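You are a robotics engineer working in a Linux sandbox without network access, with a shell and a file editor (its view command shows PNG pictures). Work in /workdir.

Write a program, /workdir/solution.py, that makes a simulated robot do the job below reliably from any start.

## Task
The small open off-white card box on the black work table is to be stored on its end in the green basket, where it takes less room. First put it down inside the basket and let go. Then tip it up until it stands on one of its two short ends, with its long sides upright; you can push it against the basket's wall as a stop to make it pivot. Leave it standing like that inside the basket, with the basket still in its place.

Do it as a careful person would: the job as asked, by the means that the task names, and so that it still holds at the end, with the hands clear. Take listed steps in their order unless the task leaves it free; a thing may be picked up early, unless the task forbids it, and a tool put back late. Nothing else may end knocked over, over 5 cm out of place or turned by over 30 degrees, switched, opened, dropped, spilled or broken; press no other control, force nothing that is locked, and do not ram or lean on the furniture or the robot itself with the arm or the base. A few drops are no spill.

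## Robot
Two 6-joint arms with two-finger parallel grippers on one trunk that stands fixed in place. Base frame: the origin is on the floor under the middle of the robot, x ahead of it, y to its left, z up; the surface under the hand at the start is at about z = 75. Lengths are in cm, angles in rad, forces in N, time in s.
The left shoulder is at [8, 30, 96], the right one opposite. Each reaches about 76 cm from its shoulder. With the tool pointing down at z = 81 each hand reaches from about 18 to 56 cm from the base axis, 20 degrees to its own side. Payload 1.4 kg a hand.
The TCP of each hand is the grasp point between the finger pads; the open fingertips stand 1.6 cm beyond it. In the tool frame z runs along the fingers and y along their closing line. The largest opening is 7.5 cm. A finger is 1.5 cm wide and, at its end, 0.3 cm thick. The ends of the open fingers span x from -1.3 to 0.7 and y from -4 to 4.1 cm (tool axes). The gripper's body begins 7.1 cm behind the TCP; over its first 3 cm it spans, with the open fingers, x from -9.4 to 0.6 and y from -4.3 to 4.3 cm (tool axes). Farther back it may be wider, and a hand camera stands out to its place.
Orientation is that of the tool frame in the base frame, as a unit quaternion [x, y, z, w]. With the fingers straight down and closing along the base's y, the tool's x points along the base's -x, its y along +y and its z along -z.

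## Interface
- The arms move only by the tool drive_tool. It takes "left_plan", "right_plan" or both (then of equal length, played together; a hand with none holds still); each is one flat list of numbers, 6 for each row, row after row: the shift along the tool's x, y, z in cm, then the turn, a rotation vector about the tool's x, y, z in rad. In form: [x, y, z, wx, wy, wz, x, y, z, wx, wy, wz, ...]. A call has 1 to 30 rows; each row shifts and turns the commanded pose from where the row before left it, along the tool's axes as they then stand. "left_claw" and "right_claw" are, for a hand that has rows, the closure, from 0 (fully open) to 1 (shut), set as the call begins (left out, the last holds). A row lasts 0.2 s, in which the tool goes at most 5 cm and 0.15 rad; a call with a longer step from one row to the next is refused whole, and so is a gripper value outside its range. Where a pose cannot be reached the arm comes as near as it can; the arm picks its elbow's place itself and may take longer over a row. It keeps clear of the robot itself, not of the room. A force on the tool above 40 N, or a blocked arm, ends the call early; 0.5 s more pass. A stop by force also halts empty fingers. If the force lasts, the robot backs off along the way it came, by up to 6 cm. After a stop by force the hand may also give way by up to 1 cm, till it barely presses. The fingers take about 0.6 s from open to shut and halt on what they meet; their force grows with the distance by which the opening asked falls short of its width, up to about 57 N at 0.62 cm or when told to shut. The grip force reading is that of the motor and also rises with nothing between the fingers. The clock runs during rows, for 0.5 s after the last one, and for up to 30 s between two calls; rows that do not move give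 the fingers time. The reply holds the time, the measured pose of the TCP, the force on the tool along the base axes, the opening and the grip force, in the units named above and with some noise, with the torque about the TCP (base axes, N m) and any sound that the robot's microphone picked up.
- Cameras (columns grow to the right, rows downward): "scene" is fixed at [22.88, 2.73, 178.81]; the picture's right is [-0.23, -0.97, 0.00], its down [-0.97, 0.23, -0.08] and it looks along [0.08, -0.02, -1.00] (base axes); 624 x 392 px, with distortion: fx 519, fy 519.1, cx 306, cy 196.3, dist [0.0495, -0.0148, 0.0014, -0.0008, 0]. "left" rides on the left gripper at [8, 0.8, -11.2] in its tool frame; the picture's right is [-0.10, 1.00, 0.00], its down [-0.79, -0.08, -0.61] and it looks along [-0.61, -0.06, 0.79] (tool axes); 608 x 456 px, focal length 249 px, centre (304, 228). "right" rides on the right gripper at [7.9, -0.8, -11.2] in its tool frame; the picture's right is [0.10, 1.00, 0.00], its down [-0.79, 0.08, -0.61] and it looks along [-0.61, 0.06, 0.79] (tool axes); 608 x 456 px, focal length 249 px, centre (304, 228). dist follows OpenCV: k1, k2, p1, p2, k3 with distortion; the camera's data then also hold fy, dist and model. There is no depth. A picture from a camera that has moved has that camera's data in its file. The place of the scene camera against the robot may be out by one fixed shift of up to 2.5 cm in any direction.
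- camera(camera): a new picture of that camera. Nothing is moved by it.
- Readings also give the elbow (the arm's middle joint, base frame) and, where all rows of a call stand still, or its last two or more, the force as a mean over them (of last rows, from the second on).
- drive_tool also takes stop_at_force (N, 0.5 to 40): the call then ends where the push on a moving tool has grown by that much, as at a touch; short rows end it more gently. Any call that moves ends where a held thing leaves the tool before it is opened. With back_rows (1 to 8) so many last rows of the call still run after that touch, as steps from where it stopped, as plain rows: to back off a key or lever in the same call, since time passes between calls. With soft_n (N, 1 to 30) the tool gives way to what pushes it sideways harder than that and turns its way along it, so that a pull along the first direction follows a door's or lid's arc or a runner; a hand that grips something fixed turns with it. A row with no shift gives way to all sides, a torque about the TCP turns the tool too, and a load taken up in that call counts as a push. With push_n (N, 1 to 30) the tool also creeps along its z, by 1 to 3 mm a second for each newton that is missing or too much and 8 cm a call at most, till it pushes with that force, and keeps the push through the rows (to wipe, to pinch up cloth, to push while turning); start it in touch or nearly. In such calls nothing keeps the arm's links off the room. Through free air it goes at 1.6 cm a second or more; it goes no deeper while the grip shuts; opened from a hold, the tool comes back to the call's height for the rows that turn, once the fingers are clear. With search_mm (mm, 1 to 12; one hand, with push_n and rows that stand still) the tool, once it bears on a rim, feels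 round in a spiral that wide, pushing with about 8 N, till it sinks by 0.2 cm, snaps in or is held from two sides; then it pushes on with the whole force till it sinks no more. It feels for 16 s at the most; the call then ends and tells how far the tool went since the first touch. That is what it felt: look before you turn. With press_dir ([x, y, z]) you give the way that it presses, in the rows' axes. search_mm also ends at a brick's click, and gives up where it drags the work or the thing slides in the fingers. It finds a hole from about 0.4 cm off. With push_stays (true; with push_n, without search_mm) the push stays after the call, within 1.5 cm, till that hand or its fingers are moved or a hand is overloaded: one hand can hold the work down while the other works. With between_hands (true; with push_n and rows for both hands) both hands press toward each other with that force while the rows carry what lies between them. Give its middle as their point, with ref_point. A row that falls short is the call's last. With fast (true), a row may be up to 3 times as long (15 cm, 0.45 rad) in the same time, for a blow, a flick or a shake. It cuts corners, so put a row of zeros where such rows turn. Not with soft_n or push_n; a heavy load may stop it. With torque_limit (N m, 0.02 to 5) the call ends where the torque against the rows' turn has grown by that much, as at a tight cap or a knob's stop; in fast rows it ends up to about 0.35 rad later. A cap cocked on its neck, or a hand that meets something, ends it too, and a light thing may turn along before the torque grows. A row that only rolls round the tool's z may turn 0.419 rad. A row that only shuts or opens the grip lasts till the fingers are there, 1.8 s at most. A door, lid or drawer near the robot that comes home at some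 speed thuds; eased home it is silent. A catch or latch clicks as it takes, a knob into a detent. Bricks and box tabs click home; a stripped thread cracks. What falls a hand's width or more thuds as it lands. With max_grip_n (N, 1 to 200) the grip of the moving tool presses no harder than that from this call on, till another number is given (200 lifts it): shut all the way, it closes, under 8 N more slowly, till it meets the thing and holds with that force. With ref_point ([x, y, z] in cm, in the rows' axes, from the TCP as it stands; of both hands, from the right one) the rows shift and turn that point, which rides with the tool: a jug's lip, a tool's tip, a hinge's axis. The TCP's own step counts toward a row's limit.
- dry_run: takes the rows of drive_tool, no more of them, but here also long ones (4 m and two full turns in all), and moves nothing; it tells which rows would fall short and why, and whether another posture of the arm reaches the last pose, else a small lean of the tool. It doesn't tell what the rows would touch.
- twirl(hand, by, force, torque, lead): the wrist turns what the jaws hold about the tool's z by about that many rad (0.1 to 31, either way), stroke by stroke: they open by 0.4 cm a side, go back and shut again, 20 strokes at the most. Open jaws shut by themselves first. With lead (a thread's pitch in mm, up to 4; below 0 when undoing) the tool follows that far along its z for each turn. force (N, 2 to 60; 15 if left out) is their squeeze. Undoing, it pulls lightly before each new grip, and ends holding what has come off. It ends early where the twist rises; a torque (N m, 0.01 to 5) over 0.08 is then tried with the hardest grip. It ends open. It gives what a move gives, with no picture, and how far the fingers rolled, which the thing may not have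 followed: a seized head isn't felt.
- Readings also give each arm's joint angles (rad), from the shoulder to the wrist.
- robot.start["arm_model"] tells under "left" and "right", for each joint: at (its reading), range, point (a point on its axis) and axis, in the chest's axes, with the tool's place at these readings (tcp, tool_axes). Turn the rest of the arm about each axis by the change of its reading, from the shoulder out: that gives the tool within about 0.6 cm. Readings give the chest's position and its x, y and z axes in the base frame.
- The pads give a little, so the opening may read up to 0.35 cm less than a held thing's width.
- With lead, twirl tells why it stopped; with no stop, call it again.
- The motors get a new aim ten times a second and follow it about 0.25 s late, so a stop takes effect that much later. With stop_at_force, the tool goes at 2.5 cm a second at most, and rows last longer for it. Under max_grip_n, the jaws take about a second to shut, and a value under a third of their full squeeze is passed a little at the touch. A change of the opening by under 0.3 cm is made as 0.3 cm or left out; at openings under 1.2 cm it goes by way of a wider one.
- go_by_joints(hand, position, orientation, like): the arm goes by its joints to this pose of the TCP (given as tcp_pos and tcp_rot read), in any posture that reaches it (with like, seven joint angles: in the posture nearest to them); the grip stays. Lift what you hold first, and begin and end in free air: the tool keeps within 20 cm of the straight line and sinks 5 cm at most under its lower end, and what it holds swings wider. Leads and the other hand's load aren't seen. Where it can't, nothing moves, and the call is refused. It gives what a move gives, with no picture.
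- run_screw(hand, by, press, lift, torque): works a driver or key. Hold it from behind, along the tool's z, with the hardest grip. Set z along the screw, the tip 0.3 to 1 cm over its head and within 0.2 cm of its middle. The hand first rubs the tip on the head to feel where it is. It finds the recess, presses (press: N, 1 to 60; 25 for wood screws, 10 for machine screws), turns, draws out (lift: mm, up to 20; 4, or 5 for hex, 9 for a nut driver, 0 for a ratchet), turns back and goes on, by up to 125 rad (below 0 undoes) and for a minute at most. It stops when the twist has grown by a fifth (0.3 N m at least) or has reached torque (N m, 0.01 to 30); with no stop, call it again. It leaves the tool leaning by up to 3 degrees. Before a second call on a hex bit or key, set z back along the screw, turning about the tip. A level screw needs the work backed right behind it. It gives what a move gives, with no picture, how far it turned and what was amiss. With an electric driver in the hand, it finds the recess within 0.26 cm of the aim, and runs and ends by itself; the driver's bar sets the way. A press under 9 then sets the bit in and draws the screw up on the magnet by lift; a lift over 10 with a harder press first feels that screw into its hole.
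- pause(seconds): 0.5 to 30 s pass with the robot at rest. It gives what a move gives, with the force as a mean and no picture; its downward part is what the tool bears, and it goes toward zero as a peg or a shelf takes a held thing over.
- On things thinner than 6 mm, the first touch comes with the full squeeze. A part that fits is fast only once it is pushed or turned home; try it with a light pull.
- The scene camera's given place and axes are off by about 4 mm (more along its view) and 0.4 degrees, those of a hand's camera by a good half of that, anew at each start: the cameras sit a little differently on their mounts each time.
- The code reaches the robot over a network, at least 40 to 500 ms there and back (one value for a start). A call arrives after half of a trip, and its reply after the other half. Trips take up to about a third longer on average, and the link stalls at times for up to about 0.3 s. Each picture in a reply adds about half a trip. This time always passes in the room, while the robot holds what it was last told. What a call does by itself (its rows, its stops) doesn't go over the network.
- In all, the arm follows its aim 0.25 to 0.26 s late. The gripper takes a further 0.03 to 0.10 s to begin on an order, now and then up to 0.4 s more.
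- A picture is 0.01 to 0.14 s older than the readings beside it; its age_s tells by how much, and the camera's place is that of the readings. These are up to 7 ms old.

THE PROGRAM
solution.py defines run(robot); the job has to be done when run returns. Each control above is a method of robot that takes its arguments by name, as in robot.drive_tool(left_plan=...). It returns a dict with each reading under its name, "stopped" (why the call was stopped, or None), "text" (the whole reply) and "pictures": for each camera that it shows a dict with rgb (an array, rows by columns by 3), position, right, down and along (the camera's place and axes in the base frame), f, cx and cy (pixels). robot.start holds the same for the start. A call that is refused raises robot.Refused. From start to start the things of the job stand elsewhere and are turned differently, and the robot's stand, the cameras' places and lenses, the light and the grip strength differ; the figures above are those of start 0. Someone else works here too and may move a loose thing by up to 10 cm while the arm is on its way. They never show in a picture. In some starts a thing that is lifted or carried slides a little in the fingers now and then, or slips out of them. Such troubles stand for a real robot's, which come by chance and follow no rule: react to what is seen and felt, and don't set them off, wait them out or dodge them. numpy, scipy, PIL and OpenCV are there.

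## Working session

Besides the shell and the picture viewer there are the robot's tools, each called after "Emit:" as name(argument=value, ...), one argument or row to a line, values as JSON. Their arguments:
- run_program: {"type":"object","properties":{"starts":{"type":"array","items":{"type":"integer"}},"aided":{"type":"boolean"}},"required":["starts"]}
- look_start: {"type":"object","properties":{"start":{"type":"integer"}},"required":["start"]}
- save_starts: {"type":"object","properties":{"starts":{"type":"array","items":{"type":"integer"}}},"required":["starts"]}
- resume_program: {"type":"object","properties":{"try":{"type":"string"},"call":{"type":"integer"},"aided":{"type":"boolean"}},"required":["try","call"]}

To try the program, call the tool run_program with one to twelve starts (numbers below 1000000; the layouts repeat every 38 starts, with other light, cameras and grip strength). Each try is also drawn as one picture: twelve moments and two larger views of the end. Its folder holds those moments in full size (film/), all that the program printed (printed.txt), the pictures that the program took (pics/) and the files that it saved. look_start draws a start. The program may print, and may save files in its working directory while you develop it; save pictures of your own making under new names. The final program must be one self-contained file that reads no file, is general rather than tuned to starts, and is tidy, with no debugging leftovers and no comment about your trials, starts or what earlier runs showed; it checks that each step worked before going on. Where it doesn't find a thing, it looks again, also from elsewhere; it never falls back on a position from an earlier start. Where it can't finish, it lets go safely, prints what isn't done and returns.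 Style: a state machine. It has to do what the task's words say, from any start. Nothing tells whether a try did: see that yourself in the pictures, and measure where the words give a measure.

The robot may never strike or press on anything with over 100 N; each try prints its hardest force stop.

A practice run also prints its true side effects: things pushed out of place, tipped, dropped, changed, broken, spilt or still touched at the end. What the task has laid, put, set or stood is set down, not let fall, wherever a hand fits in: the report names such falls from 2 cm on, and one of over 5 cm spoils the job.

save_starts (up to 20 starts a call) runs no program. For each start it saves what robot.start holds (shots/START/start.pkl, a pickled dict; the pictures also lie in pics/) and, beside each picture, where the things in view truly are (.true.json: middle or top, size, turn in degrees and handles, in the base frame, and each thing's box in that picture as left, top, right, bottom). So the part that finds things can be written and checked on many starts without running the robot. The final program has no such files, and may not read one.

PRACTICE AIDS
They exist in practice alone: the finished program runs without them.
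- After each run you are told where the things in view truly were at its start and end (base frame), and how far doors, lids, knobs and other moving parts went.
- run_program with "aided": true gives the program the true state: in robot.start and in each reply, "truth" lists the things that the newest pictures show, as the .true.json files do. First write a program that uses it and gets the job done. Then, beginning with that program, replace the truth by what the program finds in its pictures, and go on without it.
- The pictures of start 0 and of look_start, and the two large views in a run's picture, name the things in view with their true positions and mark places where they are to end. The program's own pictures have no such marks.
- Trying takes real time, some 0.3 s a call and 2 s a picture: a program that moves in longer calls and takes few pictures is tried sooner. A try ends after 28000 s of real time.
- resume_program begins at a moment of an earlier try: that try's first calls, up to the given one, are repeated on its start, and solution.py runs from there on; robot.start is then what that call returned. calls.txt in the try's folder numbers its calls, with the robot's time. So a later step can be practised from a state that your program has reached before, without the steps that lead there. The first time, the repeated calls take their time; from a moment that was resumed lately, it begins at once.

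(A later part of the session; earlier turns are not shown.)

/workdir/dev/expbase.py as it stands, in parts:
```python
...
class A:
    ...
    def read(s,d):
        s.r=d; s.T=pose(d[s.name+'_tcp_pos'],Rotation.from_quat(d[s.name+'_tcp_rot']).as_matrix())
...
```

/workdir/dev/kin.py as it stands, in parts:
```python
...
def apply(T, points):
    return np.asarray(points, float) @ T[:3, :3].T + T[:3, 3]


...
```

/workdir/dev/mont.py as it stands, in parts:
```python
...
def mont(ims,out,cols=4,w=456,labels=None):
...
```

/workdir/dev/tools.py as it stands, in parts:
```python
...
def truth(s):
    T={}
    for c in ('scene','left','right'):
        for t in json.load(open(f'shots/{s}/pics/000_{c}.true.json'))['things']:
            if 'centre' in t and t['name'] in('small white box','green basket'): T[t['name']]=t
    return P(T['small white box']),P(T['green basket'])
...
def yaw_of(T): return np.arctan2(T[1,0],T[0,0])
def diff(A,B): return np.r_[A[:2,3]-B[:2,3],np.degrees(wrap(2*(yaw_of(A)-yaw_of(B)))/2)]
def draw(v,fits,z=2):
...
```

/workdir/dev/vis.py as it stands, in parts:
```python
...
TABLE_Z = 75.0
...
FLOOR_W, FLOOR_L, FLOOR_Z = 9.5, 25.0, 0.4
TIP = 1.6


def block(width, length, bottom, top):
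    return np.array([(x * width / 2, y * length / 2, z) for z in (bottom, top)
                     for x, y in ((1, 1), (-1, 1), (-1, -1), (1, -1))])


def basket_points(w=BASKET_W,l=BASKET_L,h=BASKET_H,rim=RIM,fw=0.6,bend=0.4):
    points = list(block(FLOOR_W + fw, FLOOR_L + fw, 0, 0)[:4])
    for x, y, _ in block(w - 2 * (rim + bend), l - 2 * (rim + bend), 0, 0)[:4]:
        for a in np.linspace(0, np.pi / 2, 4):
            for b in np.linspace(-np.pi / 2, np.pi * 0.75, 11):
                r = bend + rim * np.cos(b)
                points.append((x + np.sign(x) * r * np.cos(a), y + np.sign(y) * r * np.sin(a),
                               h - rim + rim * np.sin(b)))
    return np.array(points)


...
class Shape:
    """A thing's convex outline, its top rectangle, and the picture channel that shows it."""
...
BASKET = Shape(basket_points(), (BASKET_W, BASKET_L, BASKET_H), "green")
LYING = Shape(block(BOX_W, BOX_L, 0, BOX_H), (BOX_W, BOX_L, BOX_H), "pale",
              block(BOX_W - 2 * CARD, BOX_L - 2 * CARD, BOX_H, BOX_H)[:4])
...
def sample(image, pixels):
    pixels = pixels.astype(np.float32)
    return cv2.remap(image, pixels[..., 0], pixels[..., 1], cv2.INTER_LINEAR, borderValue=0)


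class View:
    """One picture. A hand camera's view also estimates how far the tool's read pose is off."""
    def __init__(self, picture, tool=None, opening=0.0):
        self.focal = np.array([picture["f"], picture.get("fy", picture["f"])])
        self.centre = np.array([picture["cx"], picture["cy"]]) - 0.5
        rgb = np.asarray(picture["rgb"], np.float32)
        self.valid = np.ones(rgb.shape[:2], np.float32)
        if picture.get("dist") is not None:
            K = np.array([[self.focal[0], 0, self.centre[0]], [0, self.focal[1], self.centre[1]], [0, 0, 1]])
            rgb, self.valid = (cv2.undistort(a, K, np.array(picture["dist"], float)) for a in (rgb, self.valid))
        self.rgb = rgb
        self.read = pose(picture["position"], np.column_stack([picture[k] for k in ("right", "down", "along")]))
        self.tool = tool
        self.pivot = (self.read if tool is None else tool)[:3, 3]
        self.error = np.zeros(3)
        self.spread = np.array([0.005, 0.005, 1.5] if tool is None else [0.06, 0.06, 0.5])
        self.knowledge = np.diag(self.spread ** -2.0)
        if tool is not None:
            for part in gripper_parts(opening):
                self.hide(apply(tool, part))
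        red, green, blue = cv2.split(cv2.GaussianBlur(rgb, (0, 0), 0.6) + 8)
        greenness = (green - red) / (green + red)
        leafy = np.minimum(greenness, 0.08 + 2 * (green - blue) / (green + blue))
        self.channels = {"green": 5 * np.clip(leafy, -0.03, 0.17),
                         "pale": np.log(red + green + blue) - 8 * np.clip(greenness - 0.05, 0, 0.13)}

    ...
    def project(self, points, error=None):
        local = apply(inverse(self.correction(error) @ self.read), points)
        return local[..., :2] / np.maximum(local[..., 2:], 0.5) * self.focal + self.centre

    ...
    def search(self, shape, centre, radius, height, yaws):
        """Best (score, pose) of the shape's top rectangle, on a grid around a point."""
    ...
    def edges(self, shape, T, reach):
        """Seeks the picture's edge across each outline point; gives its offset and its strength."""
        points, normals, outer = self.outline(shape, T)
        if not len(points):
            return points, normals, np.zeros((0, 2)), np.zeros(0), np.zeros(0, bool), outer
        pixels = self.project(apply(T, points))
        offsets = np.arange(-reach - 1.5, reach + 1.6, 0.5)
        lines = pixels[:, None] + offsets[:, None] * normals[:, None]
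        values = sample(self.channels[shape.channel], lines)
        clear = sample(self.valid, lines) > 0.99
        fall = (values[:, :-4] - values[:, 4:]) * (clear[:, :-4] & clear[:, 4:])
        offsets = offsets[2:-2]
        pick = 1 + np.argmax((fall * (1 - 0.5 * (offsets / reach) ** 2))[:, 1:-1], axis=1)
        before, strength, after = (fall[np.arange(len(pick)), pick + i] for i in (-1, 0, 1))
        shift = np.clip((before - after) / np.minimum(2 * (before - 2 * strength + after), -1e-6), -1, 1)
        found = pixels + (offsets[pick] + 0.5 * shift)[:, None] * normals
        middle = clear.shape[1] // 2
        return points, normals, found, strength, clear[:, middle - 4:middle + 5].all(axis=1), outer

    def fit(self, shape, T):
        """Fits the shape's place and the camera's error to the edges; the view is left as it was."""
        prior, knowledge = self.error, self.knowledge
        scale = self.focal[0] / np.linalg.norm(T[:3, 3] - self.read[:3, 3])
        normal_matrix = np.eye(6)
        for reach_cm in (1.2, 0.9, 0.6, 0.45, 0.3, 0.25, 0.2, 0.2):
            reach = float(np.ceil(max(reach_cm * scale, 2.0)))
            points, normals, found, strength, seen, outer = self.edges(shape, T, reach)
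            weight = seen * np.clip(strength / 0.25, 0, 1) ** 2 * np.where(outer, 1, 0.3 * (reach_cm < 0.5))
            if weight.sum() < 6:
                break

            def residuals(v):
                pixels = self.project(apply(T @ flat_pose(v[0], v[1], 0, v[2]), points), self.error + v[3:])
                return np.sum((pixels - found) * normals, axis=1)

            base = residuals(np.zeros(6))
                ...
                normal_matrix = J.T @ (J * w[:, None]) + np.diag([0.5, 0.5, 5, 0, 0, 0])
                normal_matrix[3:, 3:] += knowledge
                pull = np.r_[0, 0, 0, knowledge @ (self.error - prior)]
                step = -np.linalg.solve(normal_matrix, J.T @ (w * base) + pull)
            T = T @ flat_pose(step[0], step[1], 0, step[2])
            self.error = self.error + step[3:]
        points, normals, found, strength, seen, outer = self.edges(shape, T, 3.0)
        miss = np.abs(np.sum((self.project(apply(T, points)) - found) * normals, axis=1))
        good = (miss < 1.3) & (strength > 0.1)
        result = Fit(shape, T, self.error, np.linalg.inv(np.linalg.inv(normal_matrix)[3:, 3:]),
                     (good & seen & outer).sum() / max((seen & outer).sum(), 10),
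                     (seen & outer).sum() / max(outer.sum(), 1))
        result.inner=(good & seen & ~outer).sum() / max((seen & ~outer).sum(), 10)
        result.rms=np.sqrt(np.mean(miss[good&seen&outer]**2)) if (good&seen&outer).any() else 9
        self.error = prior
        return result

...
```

```bash
cd /workdir; cat dev/kin.py; cat dev/tools.py; cat dev/t_v1.py; cat dev/mont.py
```

```text
import numpy as np
from scipy.spatial.transform import Rotation

UP = np.array([0.0, 0.0, 1.0])


def unit(v):
    return np.asarray(v, float) / np.linalg.norm(v)


def turn(vector):
    return Rotation.from_rotvec(vector).as_matrix()


def pose(position=(0, 0, 0), rotation=None):
    T = np.eye(4)
    T[:3, 3] = position
    if rotation is not None:
        T[:3, :3] = rotation
    return T


def flat_pose(x, y, z, yaw):
    return pose((x, y, z), turn((0, 0, yaw)))


def inverse(T):
    return pose(-T[:3, :3].T @ T[:3, 3], T[:3, :3].T)


def apply(T, points):
    return np.asarray(points, float) @ T[:3, :3].T + T[:3, 3]


def rotation_vector(R):
    return Rotation.from_matrix(R).as_rotvec()


def wrap(angle):
    return (angle + np.pi) % (2 * np.pi) - np.pi


def signed_angle(a, b, axis):
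    return np.arctan2(np.cross(a, b) @ axis, a @ b - (a @ axis) * (b @ axis))


class Kinematics:
    """Closed-form inverse of an arm: base yaw, three parallel pitch joints, wrist yaw, roll."""

    def __init__(self, model, chest):
        keep = [i for i, a in enumerate(model["axis"]) if np.linalg.norm(a) > 0.5]
        self.keep = keep
        self.at = np.array(model["at"])[keep]
        self.range = np.array(model["range"])[keep]
        self.point = apply(chest, np.array(model["point"])[keep])
        self.axis = np.array([unit(chest[:3, :3] @ model["axis"][i]) for i in keep])
        axes = Rotation.from_matrix(np.array(model["tool_axes"]).T).as_matrix()
        self.tool = chest @ pose(model["tcp"], axes)
        p, a = self.point, self.axis
        self.wrist = p[5] + a[5] * ((p[4] - p[5]) @ a[5])
        self.wrist_in_tool = apply(inverse(self.tool), self.wrist)
        self.roll_in_tool = self.tool[:3, :3].T @ a[5]
        self.out = np.cross(a[1], UP)
        self.upper = np.linalg.norm(p[2] - p[1])
        self.fore = np.linalg.norm(p[3] - p[2])

    def forward(self, q):
        T = np.eye(4)
        for p, a, d in zip(self.point, self.axis, np.asarray(q) - self.at):
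            R = turn(a * d)
            T = T @ pose(p - R @ p, R)
        return T @ self.tool

    def solve(self, T):
        """Joint angles (elbow up) and the stretch of the arm (1 is straight)."""
        p, a = self.point, self.axis
        wrist = apply(T, self.wrist_in_tool)
        d0 = signed_angle(self.out, wrist - p[0], a[0])
        back = turn(-a[0] * d0)
        wrist = p[0] + back @ (wrist - p[0])
        roll = back @ T[:3, :3] @ self.roll_in_tool
        hand = unit(np.cross(a[1], a[4]))
        hand = hand * np.sign(hand @ a[5])
        side = np.cross(a[4], hand)
        pitch = signed_angle(hand, roll, a[1])
        d4 = np.arcsin(np.clip(roll @ side, -1, 1)) - np.arcsin(a[5] @ side)
        before_roll = turn(a[0] * d0) @ turn(a[1] * pitch) @ turn(a[4] * d4)
        d5 = rotation_vector(before_roll.T @ T[:3, :3] @ self.tool[:3, :3].T) @ a[5]
        span = wrist + turn(a[1] * pitch) @ (p[3] - self.wrist) - p[1]
        length = np.linalg.norm(span)
        cosine = (length ** 2 + self.upper ** 2 - self.fore ** 2) / (2 * length * self.upper)
        upper = turn(-a[1] * np.arccos(np.clip(cosine, -1, 1))) @ unit(span) * self.upper
        d1 = signed_angle(p[2] - p[1], upper, a[1])
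        d12 = signed_angle(p[3] - p[2], span - upper, a[1])
        q = self.at + wrap(np.array([d0, d1, d12 - d1, pitch - d12, d4, d5]))
        q[5] = wrap(q[5])
        return q, length / (self.upper + self.fore)

    def margin(self, T):
        """Room left to the nearest limit of the arm, in rad; below 0 the pose is out of reach."""
        q, stretch = self.solve(T)
        joints = np.minimum(q - self.range[:, 0], self.range[:, 1] - q).min()
        return min(joints, 5.0 * (0.99 - stretch))
import sys; sys.path.insert(0,'dev')
from vis import *
import pickle,json,time
from mont import mont
def truth(s):
    T={}
    for c in ('scene','left','right'):
        for t in json.load(open(f'shots/{s}/pics/000_{c}.true.json'))['things']:
            if 'centre' in t and t['name'] in('small white box','green basket'): T[t['name']]=t
    return P(T['small white box']),P(T['green basket'])
def P(t): return flat_pose(*t['centre'][:2],t['foot_top_z'][0],np.radians(t['yaw']))
def yaw_of(T): return np.arctan2(T[1,0],T[0,0])
def diff(A,B): return np.r_[A[:2,3]-B[:2,3],np.degrees(wrap(2*(yaw_of(A)-yaw_of(B)))/2)]
def draw(v,fits,z=2):
    im=cv2.resize((v.rgb*(0.6+0.4*v.valid[...,None])).astype(np.uint8),None,fx=z,fy=z,interpolation=cv2.INTER_CUBIC)
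    e=v.error
    for f in fits:
        v.error=f.error
        pts,_,_=v.outline(f.shape,f.T)
        for p in v.project(apply(f.T,pts)): cv2.circle(im,tuple(int(x) for x in np.round((p+.5)*z-.5)),1,(255,0,0) if f.shape is BASKET else (0,80,255),-1)
    v.error=e
    return im
np.set_printoptions(precision=2,suppress=True,linewidth=200)
from tools import *
yaws=np.radians(np.arange(0,180,7.5))
for s in range(38):
    d=pickle.load(open(f'shots/{s}/start.pkl','rb')); B,S=truth(s)
    t=time.time(); v=View(d['pictures']['scene'])
    r=v.search(BASKET,(40,0),42,TABLE_Z,yaws); f=v.fit(BASKET,r[0][1]); v.accept(f)
    rb=v.search(LYING,(40,5),42,TABLE_Z,yaws); g=v.fit(LYING,rb[0][1])
    other=[x[0] for x in rb if np.linalg.norm(x[1][:2,3]-rb[0][1][:2,3])>4]
    print(s,'%.2f'%r[0][0],diff(f.T,S),'%.1f sup %.2f'%(f.error[2],f.support),'| %.2f (%.2f)'%(rb[0][0],other[0] if other else 0),diff(g.T,B),'sup %.2f in %.2f'%(g.support,g.inner),'%.1fs'%(time.time()-t))
import sys,pickle,numpy as np
from PIL import Image,ImageDraw
def mont(ims,out,cols=4,w=456,labels=None):
    ims=[Image.fromarray(i) if isinstance(i,np.ndarray) else i for i in ims]
    h=int(w*ims[0].height/ims[0].width); rows=(len(ims)+cols-1)//cols
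    M=Image.new('RGB',(w*cols,h*rows))
    for i,im in enumerate(ims):
        im=im.resize((w,h),Image.LANCZOS)
        if labels: ImageDraw.Draw(im).text((3,3),str(labels[i]),fill=(255,255,0))
        M.paste(im,(i%cols*w,i//cols*h))
    M.save(out)
if __name__=='__main__':
    L=pickle.load(open(sys.argv[1]+'/log.pkl','rb')); idx=eval(sys.argv[2])
    mont([L[i]['pic']['rgb'][:330] for i in idx],'pics/a.png',labels=[f"{i} {L[i]['tag']}" for i in idx])
```

```bash
cd /workdir; cat dev/expbase.py; cat dev/exp3base.py; cat dev/exp3_ok.py; cat shots/0/pics/*scene*.true.json | head -80
```

```text
import pickle
LOG=[]
def down(psi,tilt=0):
    return turn((0,0,psi))@np.diag([1.,-1,-1])@turn((0,tilt,0))
def up(T,h): return pose((0,0,h))@T
class A:
    def __init__(s,robot,name):
        s.robot=robot; s.name=name; d=robot.start if 't' in robot.start else robot.pause(seconds=0.5)
        s.kin=Kinematics(d.get('arm_model',MODEL0)[name],pose(d['chest position'],np.array(d['chest axes']).T))
        s.read(d); s.cmd=s.T.copy()
    def read(s,d):
        s.r=d; s.T=pose(d[s.name+'_tcp_pos'],Rotation.from_quat(d[s.name+'_tcp_rot']).as_matrix())
    def drive(s,poses,claw=None,**kw):
        for i in range(0,len(poses),30):
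            rows=[]
            for T in poses[i:i+30]:
                D=inverse(s.cmd)@T; rows+=[*D[:3,3],*rotation_vector(D[:3,:3])]; s.cmd=T
            a={s.name+'_plan':[float(x) for x in rows]}
            if claw is not None: a[s.name+'_claw']=claw
            s.read(s.robot.drive_tool(**a,**kw))
            if s.r['stopped']: print('STOP',s.r['stopped'])
    def line(s,T,step=1.0,**kw):
        D=T[:3,3]-s.cmd[:3,3]; w=rotation_vector(s.cmd[:3,:3].T@T[:3,:3])
        n=int(max(np.linalg.norm(D)/step,np.linalg.norm(w)/0.1))+1
        s.drive([pose(s.cmd[:3,3]+D*f,s.cmd[:3,:3]@turn(w*f)) for f in np.arange(1,n+1)/n],**kw)
    def travel(s,T,**kw):
        q0=s.kin.solve(s.cmd)[0]; q1=s.kin.solve(T)[0]
        n=int(max(np.linalg.norm(T[:3,3]-s.cmd[:3,3])/3,np.abs(q1-q0).sum()/0.12))+1
        s.drive([s.kin.forward(q0+(q1-q0)*f) for f in np.arange(1,n+1)/n],**kw)
    def look(s,tag,cams=None):
        for c in cams or [s.name]:
            r=s.robot.camera(camera=c)
            tr={t['name']:t for t in r['truth'] if 'centre' in t and t['name'] in('small white box','green basket')}
            LOG.append(dict(tag=tag,cam=c,pic=r['pictures'][c],truth=tr,T=s.T.copy(),cmd=s.cmd.copy(),arm=s.name,r={k:v for k,v in s.r.items() if k not in('pictures','truth')}))
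        b=tr.get('small white box',{}); k=tr.get('green basket',{})
        print(tag,np.round(s.T[:3,3],1),np.round(s.T[:3,3]-s.cmd[:3,3],1),s.r[s.name+'_opening'],s.r[s.name+'_wrist_force'],'box',b.get('centre'),b.get('yaw'),b.get('tilt'),'bk',k.get('centre'),k.get('yaw'))
        return tr
def P(t): return flat_pose(*t['centre'][:2],75,np.radians(t['yaw']))
class X:
    def __init__(s,robot):
        s.a=a=A(robot,'right')
        a.read(robot.pause(seconds=0.5)) 
        s.E=E=flat_pose(39.4,-26.3,75,np.radians(168))
        a.cmd=up(E@flat_pose(0,6,0.4,np.pi)@pose((0,-4.1,2.8),down(np.pi)),9)
        s.g=5.0
    def tip(s,u,z,g=None,lean=0):
        g=s.g if g is None else g
        return s.E@pose((0,12.5-u,z+0.4),turn((lean,0,0))@down(0))@pose((0,-g/2,-1.6))
    def st(s,tag):
        a=s.a
        tr={t['name']:t for t in a.r['truth'] if 'centre' in t}
        b,k=tr['small white box'],tr['green basket']
        f=lambda p: apply(inverse(s.E),p)
        t=f(apply(a.T,(0,a.r['right_opening']/2,1.6))); c=f(b['centre']); th=np.radians(b['tilt']); sh=f(k['centre'])[1]
        du,dz=c[1]-t[1],t[2]-c[2]
        print(tag,'tip u %.1f z %.1f'%(12.5-t[1]+sh,t[2]-.4),'box u %.1f z %.1f x %.1f'%(12.5-c[1]+sh,c[2]-.4,c[0]),b['yaw'],b['tilt'],'bk %.1f'%sh,'h %.1f l %.1f'%(1.75-du*np.sin(th)+dz*np.cos(th),du*np.cos(th)+dz*np.sin(th)),'g',a.r['right_opening'])
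def run(robot):
    x=X(robot); a=x.a
    a.cmd=x.tip(11.8,1.2)
    a.line(x.tip(7.3,1.2),step=0.5); x.st('wall')
    for p in [(6.9,3.5),(6.6,5.3),(6.0,6.8),(5.5,7.4),(5.0,7.9),(4.3,8.2),(3.6,8.4),(2.8,8.4),(2.0,8.3),(1.2,8.1),(0.3,7.9)]:
        a.line(x.tip(*p),step=0.4); x.st(str(p)+str(a.r['right_wrist_force']))
    a.look('top')
    a.line(x.tip(0.8,11),step=0.5); x.st('off'); a.look('off',['scene','right'])
    a.line(x.tip(3,14),step=1); x.st('off'); a.look('off',['scene','right'])
    pickle.dump(LOG,open('log.pkl','wb'))
{"time_s": 0.0, "things": [{"name": "small white box", "centre": [33.5, -1.9, 76.7], "size": [6.5, 8.5, 3.5], "yaw": 22.0, "tilt": 0, "foot_top_z": [75.0, 78.5], "box": [292, 155, 347, 209]}, {"name": "green basket", "top": [39.4, -26.3, 75.4], "size": [9.5, 25.0], "yaw": 168.0}, {"name": "green basket", "centre": [39.4, -26.3, 78.0], "size": [12.5, 28.0, 6.0], "yaw": 168.0, "tilt": 0, "foot_top_z": [75.0, 81.0], "box": [363, 85, 519, 155]}, {"name": "cord lock button", "centre": [55.9, -32.1, 75.4], "moves": "slides", "axis": [0.71, -0.7, 0.0], "now": -0.0, "shut_open": [0.0, 0.4], "box": [437, 34, 448, 44]}, {"name": "finished cord lock", "centre": [56.4, -32.6, 75.4], "size": [2.4, 0.7, 1.7], "yaw": -134.0, "tilt": 90, "foot_top_z": [75.0, 75.7], "box": [438, 32, 450, 42]}, {"name": "cord lock button", "centre": [57.3, -36.2, 75.4], "moves": "slides", "axis": [0.78, 0.62, 0.0], "now": -0.0, "shut_open": [0.0, 0.4], "box": [456, 23, 466, 33]}, {"name": "finished cord lock", "centre": [57.8, -35.8, 75.4], "size": [2.4, 0.7, 1.7], "yaw": -51.0, "tilt": 90, "foot_top_z": [75.0, 75.7], "box": [453, 20, 464, 33]}, {"name": "finished cord lock", "centre": [59.6, -33.4, 75.4], "size": [2.4, 0.7, 1.7], "yaw": 119.0, "tilt": 90, "foot_top_z": [75.0, 75.7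], "box": [439, 15, 450, 27]}, {"name": "cord lock button", "centre": [60.2, -33.1, 75.4], "moves": "slides", "axis": [-0.87, -0.49, 0.0], "now": -0.0, "shut_open": [0.0, 0.4], "box": [437, 14, 448, 23]}, {"name": "bench scale tare button", "centre": [58.4, -18.5, 76.9], "handles": [[58.4, -18.5, 77.1]], "moves": "slides", "axis": [0.0, 0.0, -1.0], "now": -0.0, "shut_open": [0.0, 0.2], "box": [369, 35, 378, 45]}, {"name": "finished cord lock", "centre": [60.9, -36.8, 75.4], "size": [2.4, 0.7, 1.7], "yaw": 81.0, "tilt": 90, "foot_top_z": [75.0, 75.7], "box": [454, 6, 467, 15]}, {"name": "cord lock button", "centre": [61.5, -36.9, 75.4], "moves": "slides", "axis": [-0.99, 0.15, 0.0], "now": -0.0, "shut_open": [0.0, 0.4], "box": [455, 4, 464, 11]}]}
```

```bash
cd /workdir; cat > dev/t_v2.py <<'EOF'
from tools import *
yaws=np.radians(np.arange(0,180,7.5))
ims=[]
for s in (0,4,9,23):
    d=pickle.load(open(f'shots/{s}/start.pkl','rb')); B,S=truth(s)
    v=View(d['pictures']['scene'])
    f=v.fit(BASKET,S); g=v.fit(LYING,B)
    print(s,diff(f.T,S),f.error,f.support,diff(g.T,B),g.support)
    im=draw(v,[f,g],4)
    c=v.project(S[:3,3])*4
    x0,y0=int(max(c[0]-450,0)),int(max(c[1]-280,0))
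    ims.append(cv2.copyMakeBorder(im,0,600,0,900,0)[y0:y0+560,x0:x0+900])
mont(ims,'pics/a.png',cols=2,w=900)
EOF
python3 dev/t_v2.py
```

```text
0 [-0.1  -0.33  2.83] [ 0.    0.   -0.23] 0.44680851063829785 [-0.34 -0.46 -0.33] 0.9166666666666666
4 [-0.14 -0.36 -0.1 ] [-0.    0.    0.07] 0.375 [ 0.17  0.31 -0.49] 0.5333333333333333
9 [ 0.66  1.04 -0.98] [-0.   -0.    0.03] 0.4675324675324675 [1.3  0.53 1.52] 0.9642857142857143
23 [-0.12  0.17  0.35] [-0.   -0.   -0.23] 0.631578947368421 [ 0.04  1.   -0.37] 0.8928571428571429
```

View /workdir/pics/a.png

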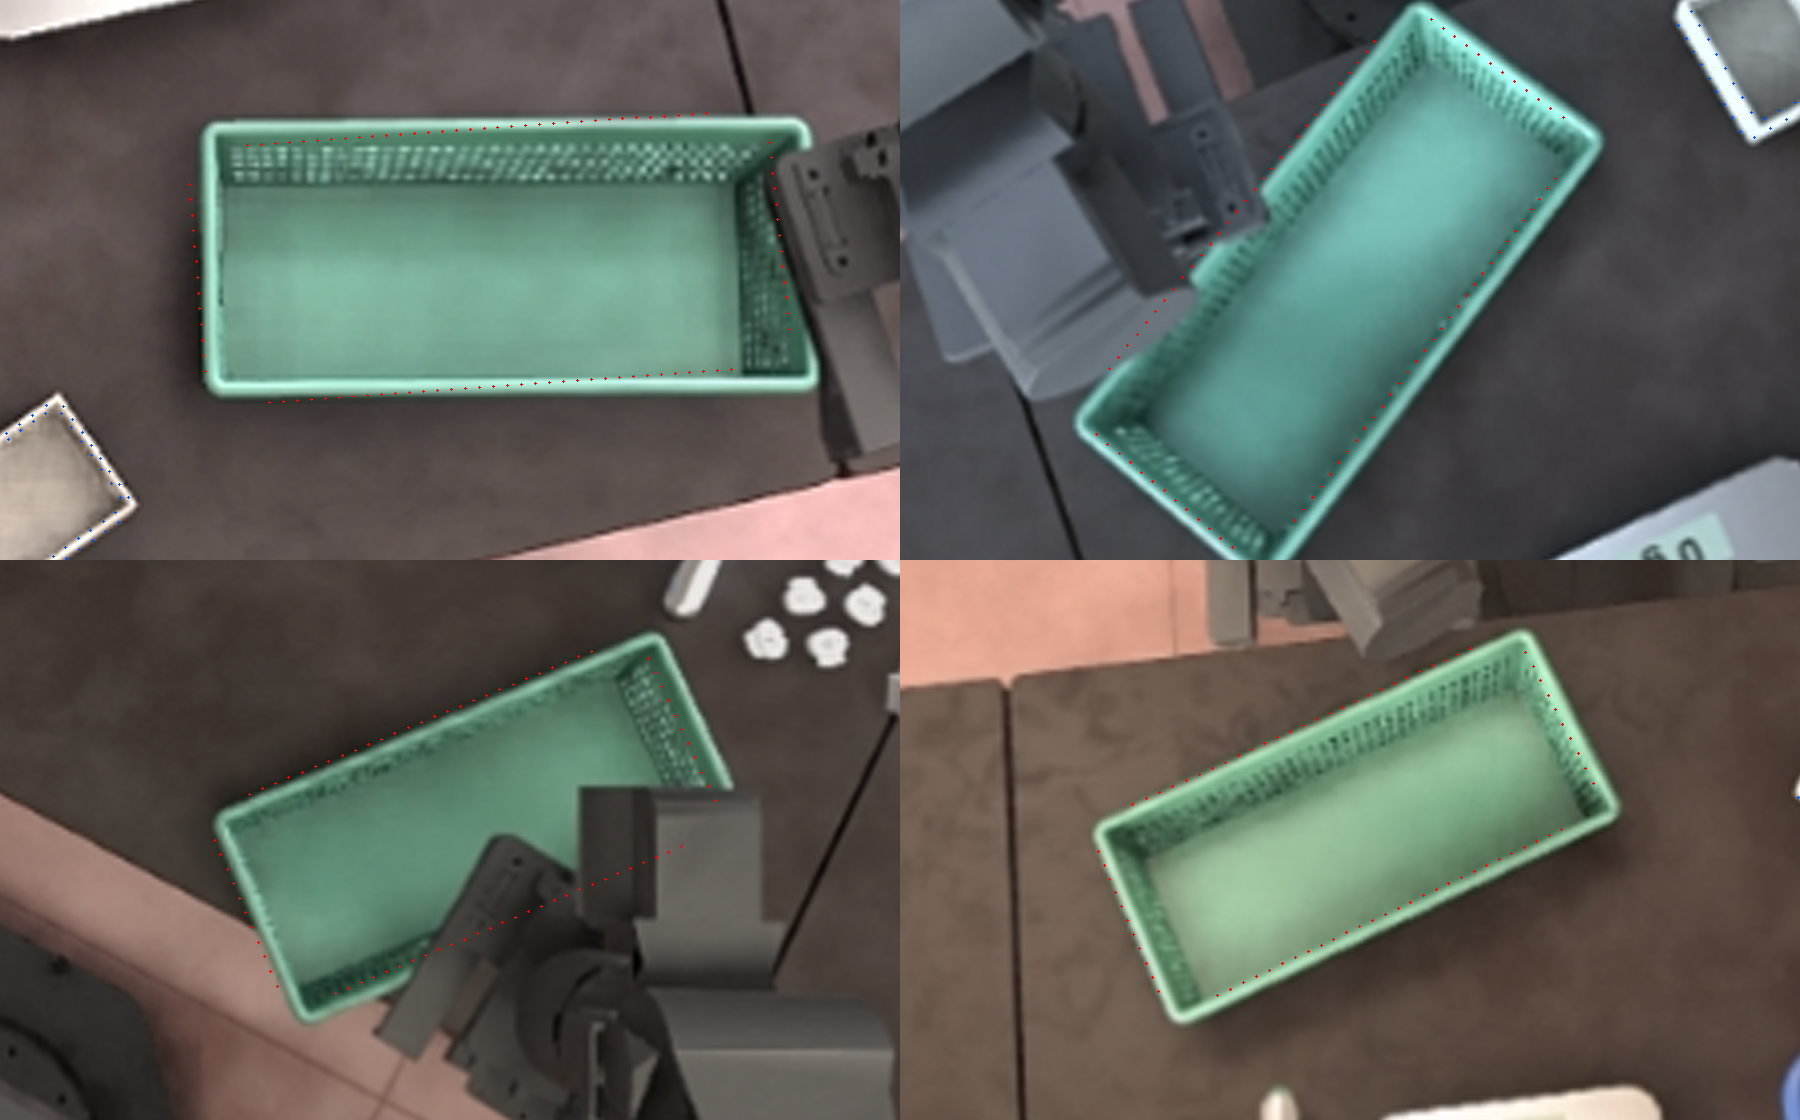

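```bash
cd /workdir; cat > dev/t_l.py <<'EOF'
from tools import *
ims=[];lab=[]
for r in ('005','009','011'):
    L=pickle.load(open(f'runs/{r}_start0/log.pkl','rb'))
    print(r,[(i,e['tag'],e['cam']) for i,e in enumerate(L)])
EOF
python3 dev/t_l.py
```

```text
005 [(0, 'above', 'right'), (1, 'near', 'right'), (2, 'at', 'right'), (3, 'shut', 'right'), (4, 'lifted', 'right'), (5, 'over', 'scene'), (6, 'over', 'right'), (7, 'low', 'right'), (8, 'down', 'right'), (9, 'open', 'right'), (10, 'out', 'scene'), (11, 'out', 'right'), (12, 'behind', 'right'), (13, 'behind low', 'right'), (14, 'tip 3 1.2', 'right'), (15, 'tip 4 1.2', 'right'), (16, 'tip 4.3 1.5', 'right'), (17, 'tip 4.4 2.5', 'right'), (18, 'tip 4.6 3.5', 'right'), (19, 'tip 4.9 4.5', 'right'), (20, 'tip 5.4 5.5', 'right'), (21, 'tip 6.0 6.5', 'right'), (22, 'tip 6.6 7', 'right'), (23, 'tip 7.2 7', 'right'), (24, 'tip 7.8 7', 'right'), (25, 'tip 8.4 7', 'right'), (26, 'tip 9 7', 'right'), (27, 'end', 'scene'), (28, 'end', 'right')]
009 [(0, 'hold above', 'scene'), (1, 'hold above', 'left'), (2, 'hold', 'scene'), (3, 'hold', 'left'), (4, 'low', 'right'), (5, 'wall', 'right'), (6, '0', 'right'), (7, '2', 'right'), (8, '4', 'right'), (9, '6', 'right'), (10, '8', 'right'), (11, '10', 'right'), (12, '12', 'right'), (13, '14', 'right')]
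011 [(0, 'top', 'right'), (1, 'off', 'scene'), (2, 'off', 'right'), (3, 'off', 'scene'), (4, 'off', 'right')]
```

```bash
cd /workdir; cat > dev/t_l.py <<'EOF'
from tools import *
ims=[];lab=[]
for r,idx in (('005',(0,1,4,6,11,12)),('009',(1,)),('011',(2,4))):
    L=pickle.load(open(f'runs/{r}_start0/log.pkl','rb'))
    for i in idx:
        e=L[i]; v=View(e['pic'],e['T'],e['r'][e['arm']+'_opening'])
        ims.append(draw(v,[],1)); lab.append(f"{r} {i} {e['tag']}")
mont(ims,'pics/a.png',cols=3,w=608,labels=lab)
EOF
python3 dev/t_l.py
```

```text
(no output)
```

View /workdir/pics/a.png

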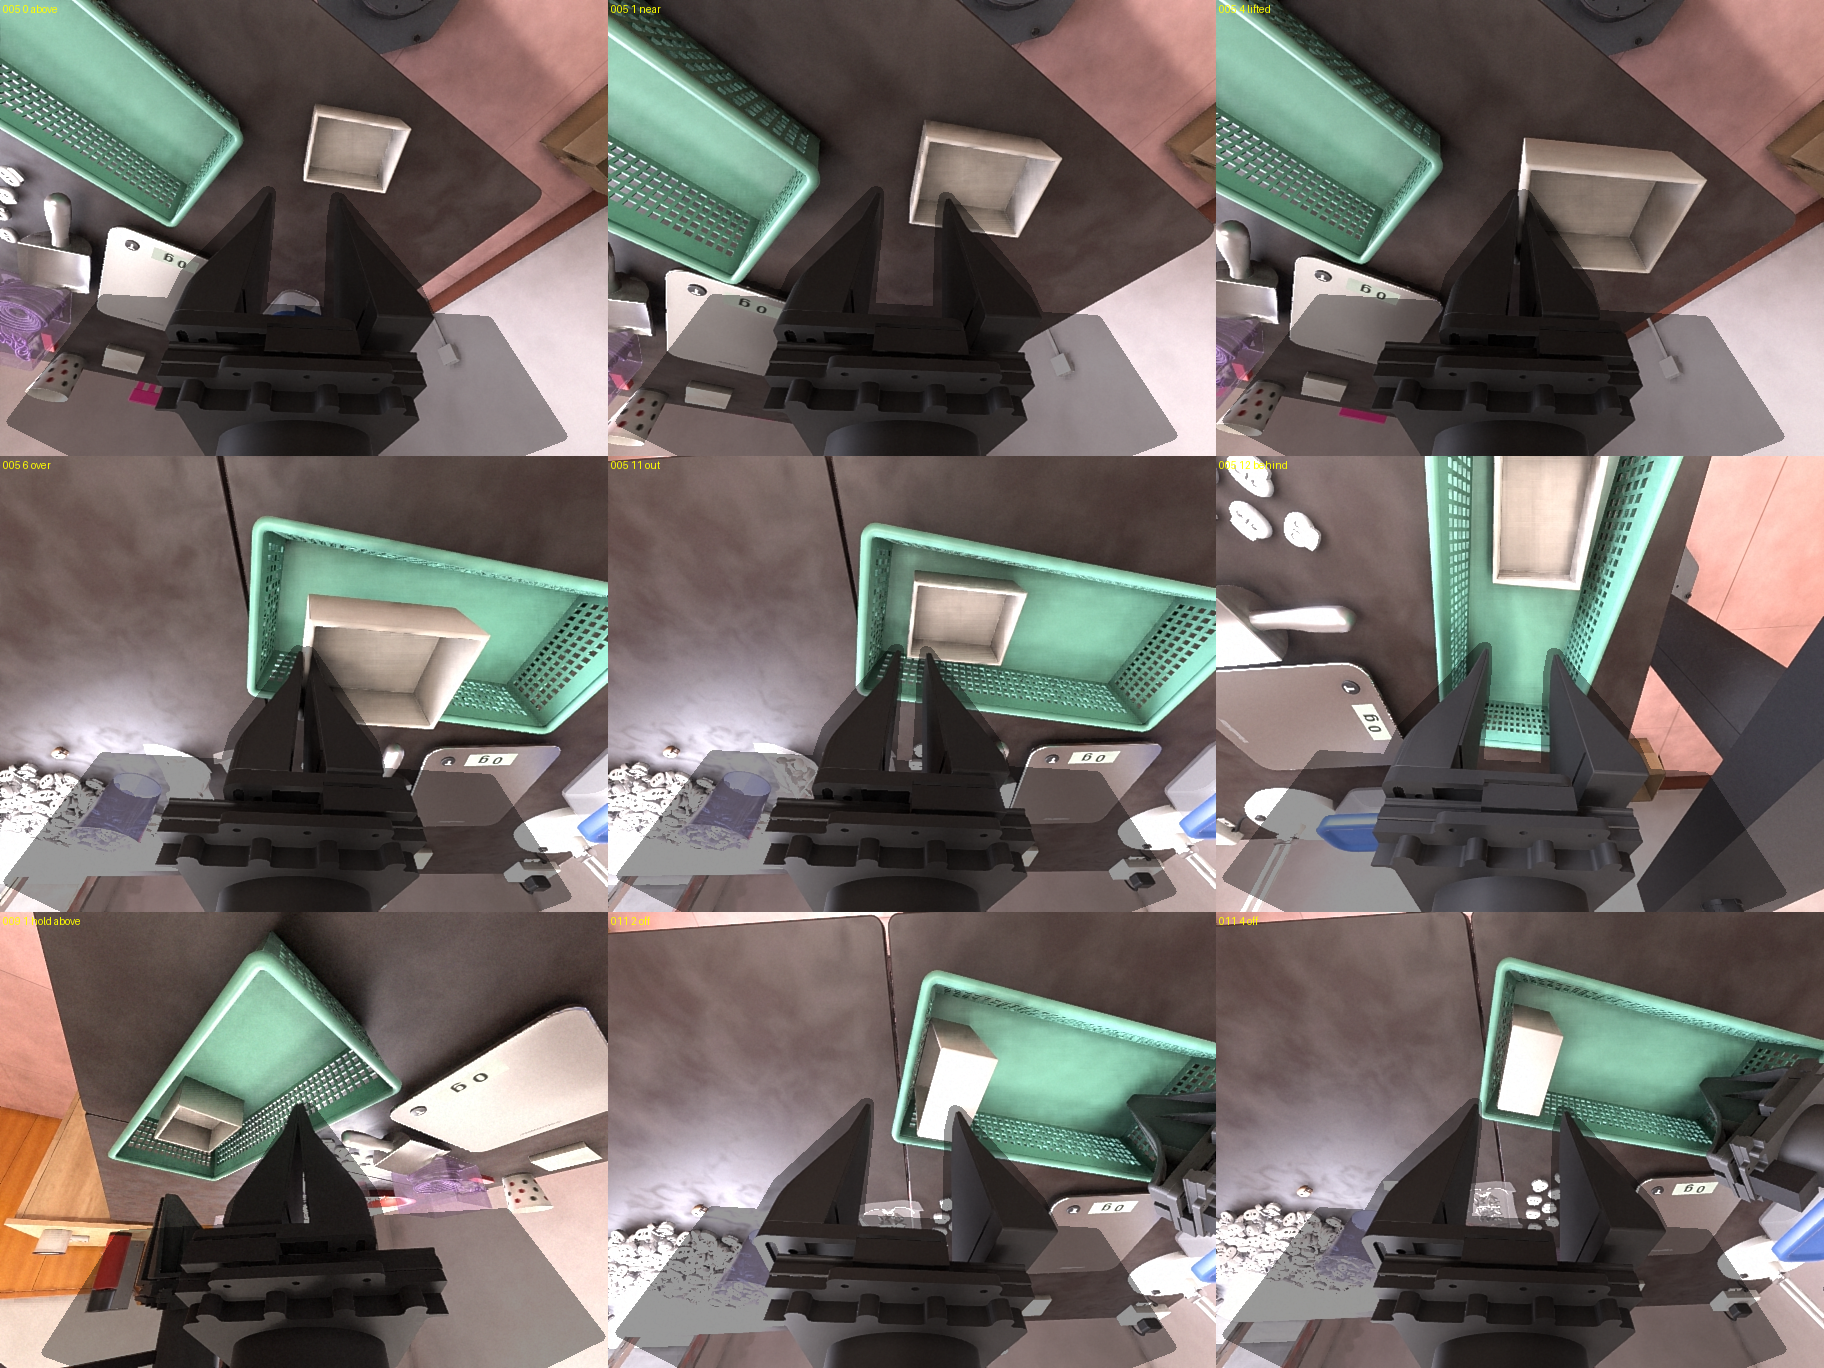

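```bash
cd /workdir; python3 - <<'EOF'
import re
s=open('dev/vis.py').read()
s=s.replace('''    points = list(block(FLOOR_W + fw, FLOOR_L + fw, 0, 0)[:4])
''','''    points = []
''').replace("np.linspace(-np.pi / 2, np.pi * 0.75, 11)","np.linspace(-np.pi / 2, np.pi * 0.75, 16)")
s=s.replace('''        self.rgb = rgb
''','''        self.rgb = rgb
        self.smooth = cv2.GaussianBlur(rgb, (0, 0), 0.6) / 255
''')
s=s.replace('''        values = sample(self.channels[shape.channel], lines)
        clear = sample(self.valid, lines) > 0.99
        fall = (values[:, :-4] - values[:, 4:]) * (clear[:, :-4] & clear[:, 4:])
''','''        values = sample(self.smooth, lines) @ MIXES[shape.channel].T
        clear = sample(self.valid, lines) > 0.99
        fall = (values[:, :-4] - values[:, 4:]).max(axis=2) * (clear[:, :-4] & clear[:, 4:])
''')
s=s.replace('''TIP = 1.6
''','''TIP = 1.6
MIXES = {"green": np.array([(-0.6, 1.2, 0.0)]), "pale": np.array([(0.3, 0.4, 0.0), (1.3, -1.0, 0.0)])}
''')
s=s.replace("np.clip(strength / 0.25, 0, 1)","np.clip(strength / 0.1, 0, 1)").replace("(strength > 0.1)","(strength > 0.035)")
open('dev/vis.py','w').write(s)
EOF
python3 dev/t_v1.py
```

```text
0 0.66 [-0.08 -0.73  1.71] -0.2 sup 0.40 | 0.76 (0.45) [-0.3  -0.49 -0.47] sup 1.00 in 1.00 1.4s
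1 0.64 [-0.63 -0.47 -1.74] -0.5 sup 0.47 | 0.78 (0.36) [-0.92 -0.27 -0.18] sup 1.00 in 0.51 1.4s
2 0.64 [ 0.16 -0.03 -0.42] -0.0 sup 0.49 | 0.77 (0.54) [0.67 0.28 0.09] sup 0.84 in 0.89 1.4s
3 0.61 [0.58 0.91 0.38] -0.1 sup 0.52 | 0.70 (0.52) [0.28 0.7  0.03] sup 1.00 in 0.58 1.3s
4 0.53 [ 0.5   0.6  -0.21] 0.1 sup 0.61 | 0.80 (0.00) [ 0.38  0.45 -0.08] sup 1.00 in 0.61 1.4s
5 0.61 [-0.23  0.15  0.02] -0.0 sup 0.52 | 0.73 (0.53) [ 0.05  0.21 -0.04] sup 1.00 in 0.71 1.4s
6 0.43 [-0.08 -1.16  1.9 ] -0.3 sup 0.45 | 0.71 (0.58) [ 0.03 -0.26  0.56] sup 0.98 in 0.98 1.5s
7 0.41 [-0.07 -1.22  1.95] -0.2 sup 0.52 | 0.53 (0.49) [ 30.03 -52.27  79.24] sup 0.19 in 0.08 1.4s
8 0.68 [-0.6  -0.82 -0.45] 0.0 sup 0.49 | 0.73 (0.52) [0.07 0.31 0.86] sup 0.78 in 0.71 1.5s
9 0.42 [ 0.75  0.57 -0.93] -0.0 sup 0.49 | 0.80 (0.47) [ 1.38  0.46 -0.16] sup 0.96 in 0.84 1.5s
10 0.28 [ 0.77  0.06 -0.04] 0.0 sup 0.42 | 0.80 (0.41) [ 0.99 -0.05 -0.48] sup 1.00 in 0.75 1.4s
11 0.31 [ 0.32 -1.02 -2.79] -0.1 sup 0.31 | 0.56 (0.34) [-0.14  0.44 -0.09] sup 0.76 in 0.39 1.4s
12 0.69 [-0.04 -0.22 -0.25] -0.1 sup 0.61 | 0.80 (0.37) [ 0.69 -0.29 -0.57] sup 1.00 in 0.82 1.4s
13 0.26 [ 0.74  0.26 -0.08] -0.1 sup 0.42 | 0.44 (0.35) [ 31.68 -36.48  73.61] sup 0.34 in 0.00 1.5s
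14 0.45 [-0.4   0.35  0.05] -2.9 sup 0.74 | 0.52 (0.37) [-0.56  0.05  0.39] sup 0.74 in 0.52 1.1s
15 0.71 [ 0.23 -0.64  0.03] -0.6 sup 0.51 | 0.80 (0.29) [ 0.01  0.08 -0.66] sup 1.00 in 0.63 1.0s
16 0.62 [ 0.27 -0.37 -0.2 ] -0.1 sup 0.51 | 0.78 (0.56) [-0.25 -0.17 -0.85] sup 1.00 in 0.94 1.2s
17 0.73 [-0.44 -0.5  -0.37] -2.6 sup 0.84 | 0.66 (0.36) [-0.45 -0.73 -0.07] sup 0.60 in 0.55 1.4s
18 0.40 [-0.06 -0.27  0.02] -0.0 sup 0.51 | 0.70 (0.47) [ 0.01 -0.03  0.39] sup 0.57 in 0.76 1.3s
19 0.24 [ 0.18 -3.57 -0.03] -0.0 sup 0.43 | 0.48 (0.46) [ 32.16 -45.21 -44.24] sup 0.32 in 0.12 1.4s
20 0.67 [-0.13  0.36 -0.15] -0.1 sup 0.51 | 0.80 (0.32) [-0.25  1.48 -0.41] sup 1.00 in 0.71 1.1s
21 0.74 [ 0.8  -0.91 -0.1 ] -2.8 sup 0.75 | 0.57 (0.44) [ 0.77 -1.17 -0.5 ] sup 0.88 in 0.49 1.1s
22 0.73 [ 0.06 -1.62 -0.03] 0.1 sup 0.51 | 0.74 (0.44) [-0.42 -0.08 -0.3 ] sup 0.78 in 0.79 1.3s
23 0.66 [0.07 1.05 2.11] -0.2 sup 0.50 | 0.80 (0.37) [ 0.12  1.05 -0.22] sup 1.00 in 0.58 1.3s
24 0.26 [-0.08 -0.03  3.02] -0.1 sup 0.28 | 0.63 (0.43) [-0.25  0.01  0.16] sup 0.83 in 0.59 1.3s
25 0.39 [ 0.51  0.49 -3.07] -0.2 sup 0.48 | 0.68 (0.48) [0.39 0.81 0.57] sup 1.00 in 0.80 1.3s
26 0.59 [ 0.27 -1.27  0.66] -0.1 sup 0.54 | 0.80 (0.41) [-0.26 -0.1   0.71] sup 1.00 in 0.64 1.4s
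27 0.46 [ 0.69 -0.36 -0.12] 0.0 sup 0.54 | 0.76 (0.45) [ 0.93 -0.38  0.76] sup 1.00 in 0.53 1.4s
28 0.43 [ 0.08 -1.01  1.73] -0.2 sup 0.44 | 0.78 (0.52) [ 0.54 -0.92 -0.32] sup 0.81 in 0.81 1.3s
29 0.71 [ 0.41 -0.38  0.16] -0.1 sup 0.54 | 0.72 (0.40) [ 0.08 -0.46 -0.04] sup 1.00 in 0.97 1.3s
30 0.50 [ 0.17 -1.54  0.48] -0.0 sup 0.49 | 0.79 (0.43) [-0.25 -0.88 -0.52] sup 1.00 in 0.60 1.0s
31 0.57 [ 0.56 -0.37  2.58] 0.0 sup 0.59 | 0.51 (0.42) [0.75 0.17 0.12] sup 0.79 in 0.50 1.0s
32 0.64 [ 1.61 -0.38 -0.09] -0.0 sup 0.49 | 0.80 (0.37) [0.63 0.6  0.08] sup 1.00 in 0.79 1.0s
33 0.21 [-1.11  3.58  0.32] -0.1 sup 0.38 | 0.73 (0.51) [ 0.94 -1.1  -0.19] sup 1.00 in 0.93 1.1s
34 0.76 [ 0.44  1.3  -0.23] -1.5 sup 0.67 | 0.74 (0.52) [ 0.12  1.2  -0.21] sup 0.82 in 0.81 1.1s
35 0.55 [ 0.95 -0.07 -2.82] -0.0 sup 0.42 | 0.77 (0.44) [ 1.12 -0.18  1.15] sup 1.00 in 0.50 1.3s
36 0.51 [0.06 0.44 0.48] 0.1 sup 0.62 | 0.80 (0.00) [-0.3   0.29 -0.47] sup 1.00 in 0.61 0.9s
37 0.73 [0.35 0.86 0.21] -2.3 sup 0.71 | 0.79 (0.38) [0.47 0.59 0.32] sup 0.98 in 0.67 0.9s
```

```bash
cd /workdir; cat > dev/t_v3.py <<'EOF'
from tools import *
import vis
V=[]
for s in (0,1,2,3,5,8,12,15,16,17,20,21,22,23,29,32,34,37):
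    d=pickle.load(open(f'shots/{s}/start.pkl','rb')); B,S=truth(s)
    V.append((View(d['pictures']['scene']),S))
sh=Shape(basket_points(13.2,28.7),BASKET.size,'green')
out=[]
for v,S in V:
    r=v.search(BASKET,S[:2,3],3,TABLE_Z,[yaw_of(S)])
    v.knowledge=np.eye(3)*1e6
    f=v.fit(sh,r[0][1])
    p,n,found,st,seen,outer=v.edges(sh,f.T,4.0)
    px=v.project(apply(f.T,p)); off=np.sum((found-px)*n,axis=1)/ (v.focal[0]/(v.read[2,3]-81))
    ok=seen&(st>0.05)
    o=[np.median(off[ok&m]) for m in (p[:,0]>6.2,p[:,0]<-6.2,p[:,1]>13.9,p[:,1]<-13.9)]
    out.append([13.2+o[0]+o[1],28.7+o[2]+o[3]]); print(np.array(out[-1]),f.support,diff(f.T,S))
print(np.nanmedian(out,axis=0))
EOF
python3 dev/t_v3.py
```

```text
[13.36 28.53] 0.8979591836734694 [-0.17 -1.11 -1.18]
[13.24 28.78] 0.9433962264150944 [-1.02 -0.65  0.49]
[13.25 27.86] 0.8023255813953488 [ 0.86  0.71 -0.41]
[13.15 28.64] 0.8552631578947368 [0.41 0.44 0.37]
[13.16 28.78] 0.8928571428571429 [-0.19 -0.36 -0.12]
[13.25 29.02] 0.8333333333333334 [-0.05 -0.16 -0.54]
[13.23 29.08] 0.7217391304347827 [ 0.65 -0.66 -0.39]
[13.26 29.16] 0.8482142857142857 [-0.43 -0.24  0.02]
[13.19 28.79] 0.9375 [ 0.   -0.85 -0.28]
[13.16 28.98] 0.8611111111111112 [ 0.57 -0.9  -0.4 ]
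[13.21 28.94] 1.0 [-0.5   0.71 -0.12]
[13.16 29.04] 0.8490566037735849 [ 0.6  -1.66 -0.14]
[13.28 29.16] 0.8415841584158416 [-0.35 -1.22 -0.02]
[13.17 28.83] 1.0 [0.14 0.69 0.03]
[13.13 28.74] 0.92 [ 0.09 -0.75  0.34]
[13.3  29.19] 0.8571428571428571 [0.9  0.22 0.1 ]
[13.11 28.65] 0.9772727272727273 [ 0.39  0.3  -0.35]
[13.4 29. ] 0.7053571428571429 [-1.31  0.24  0.16]
[13.22 28.88]
```

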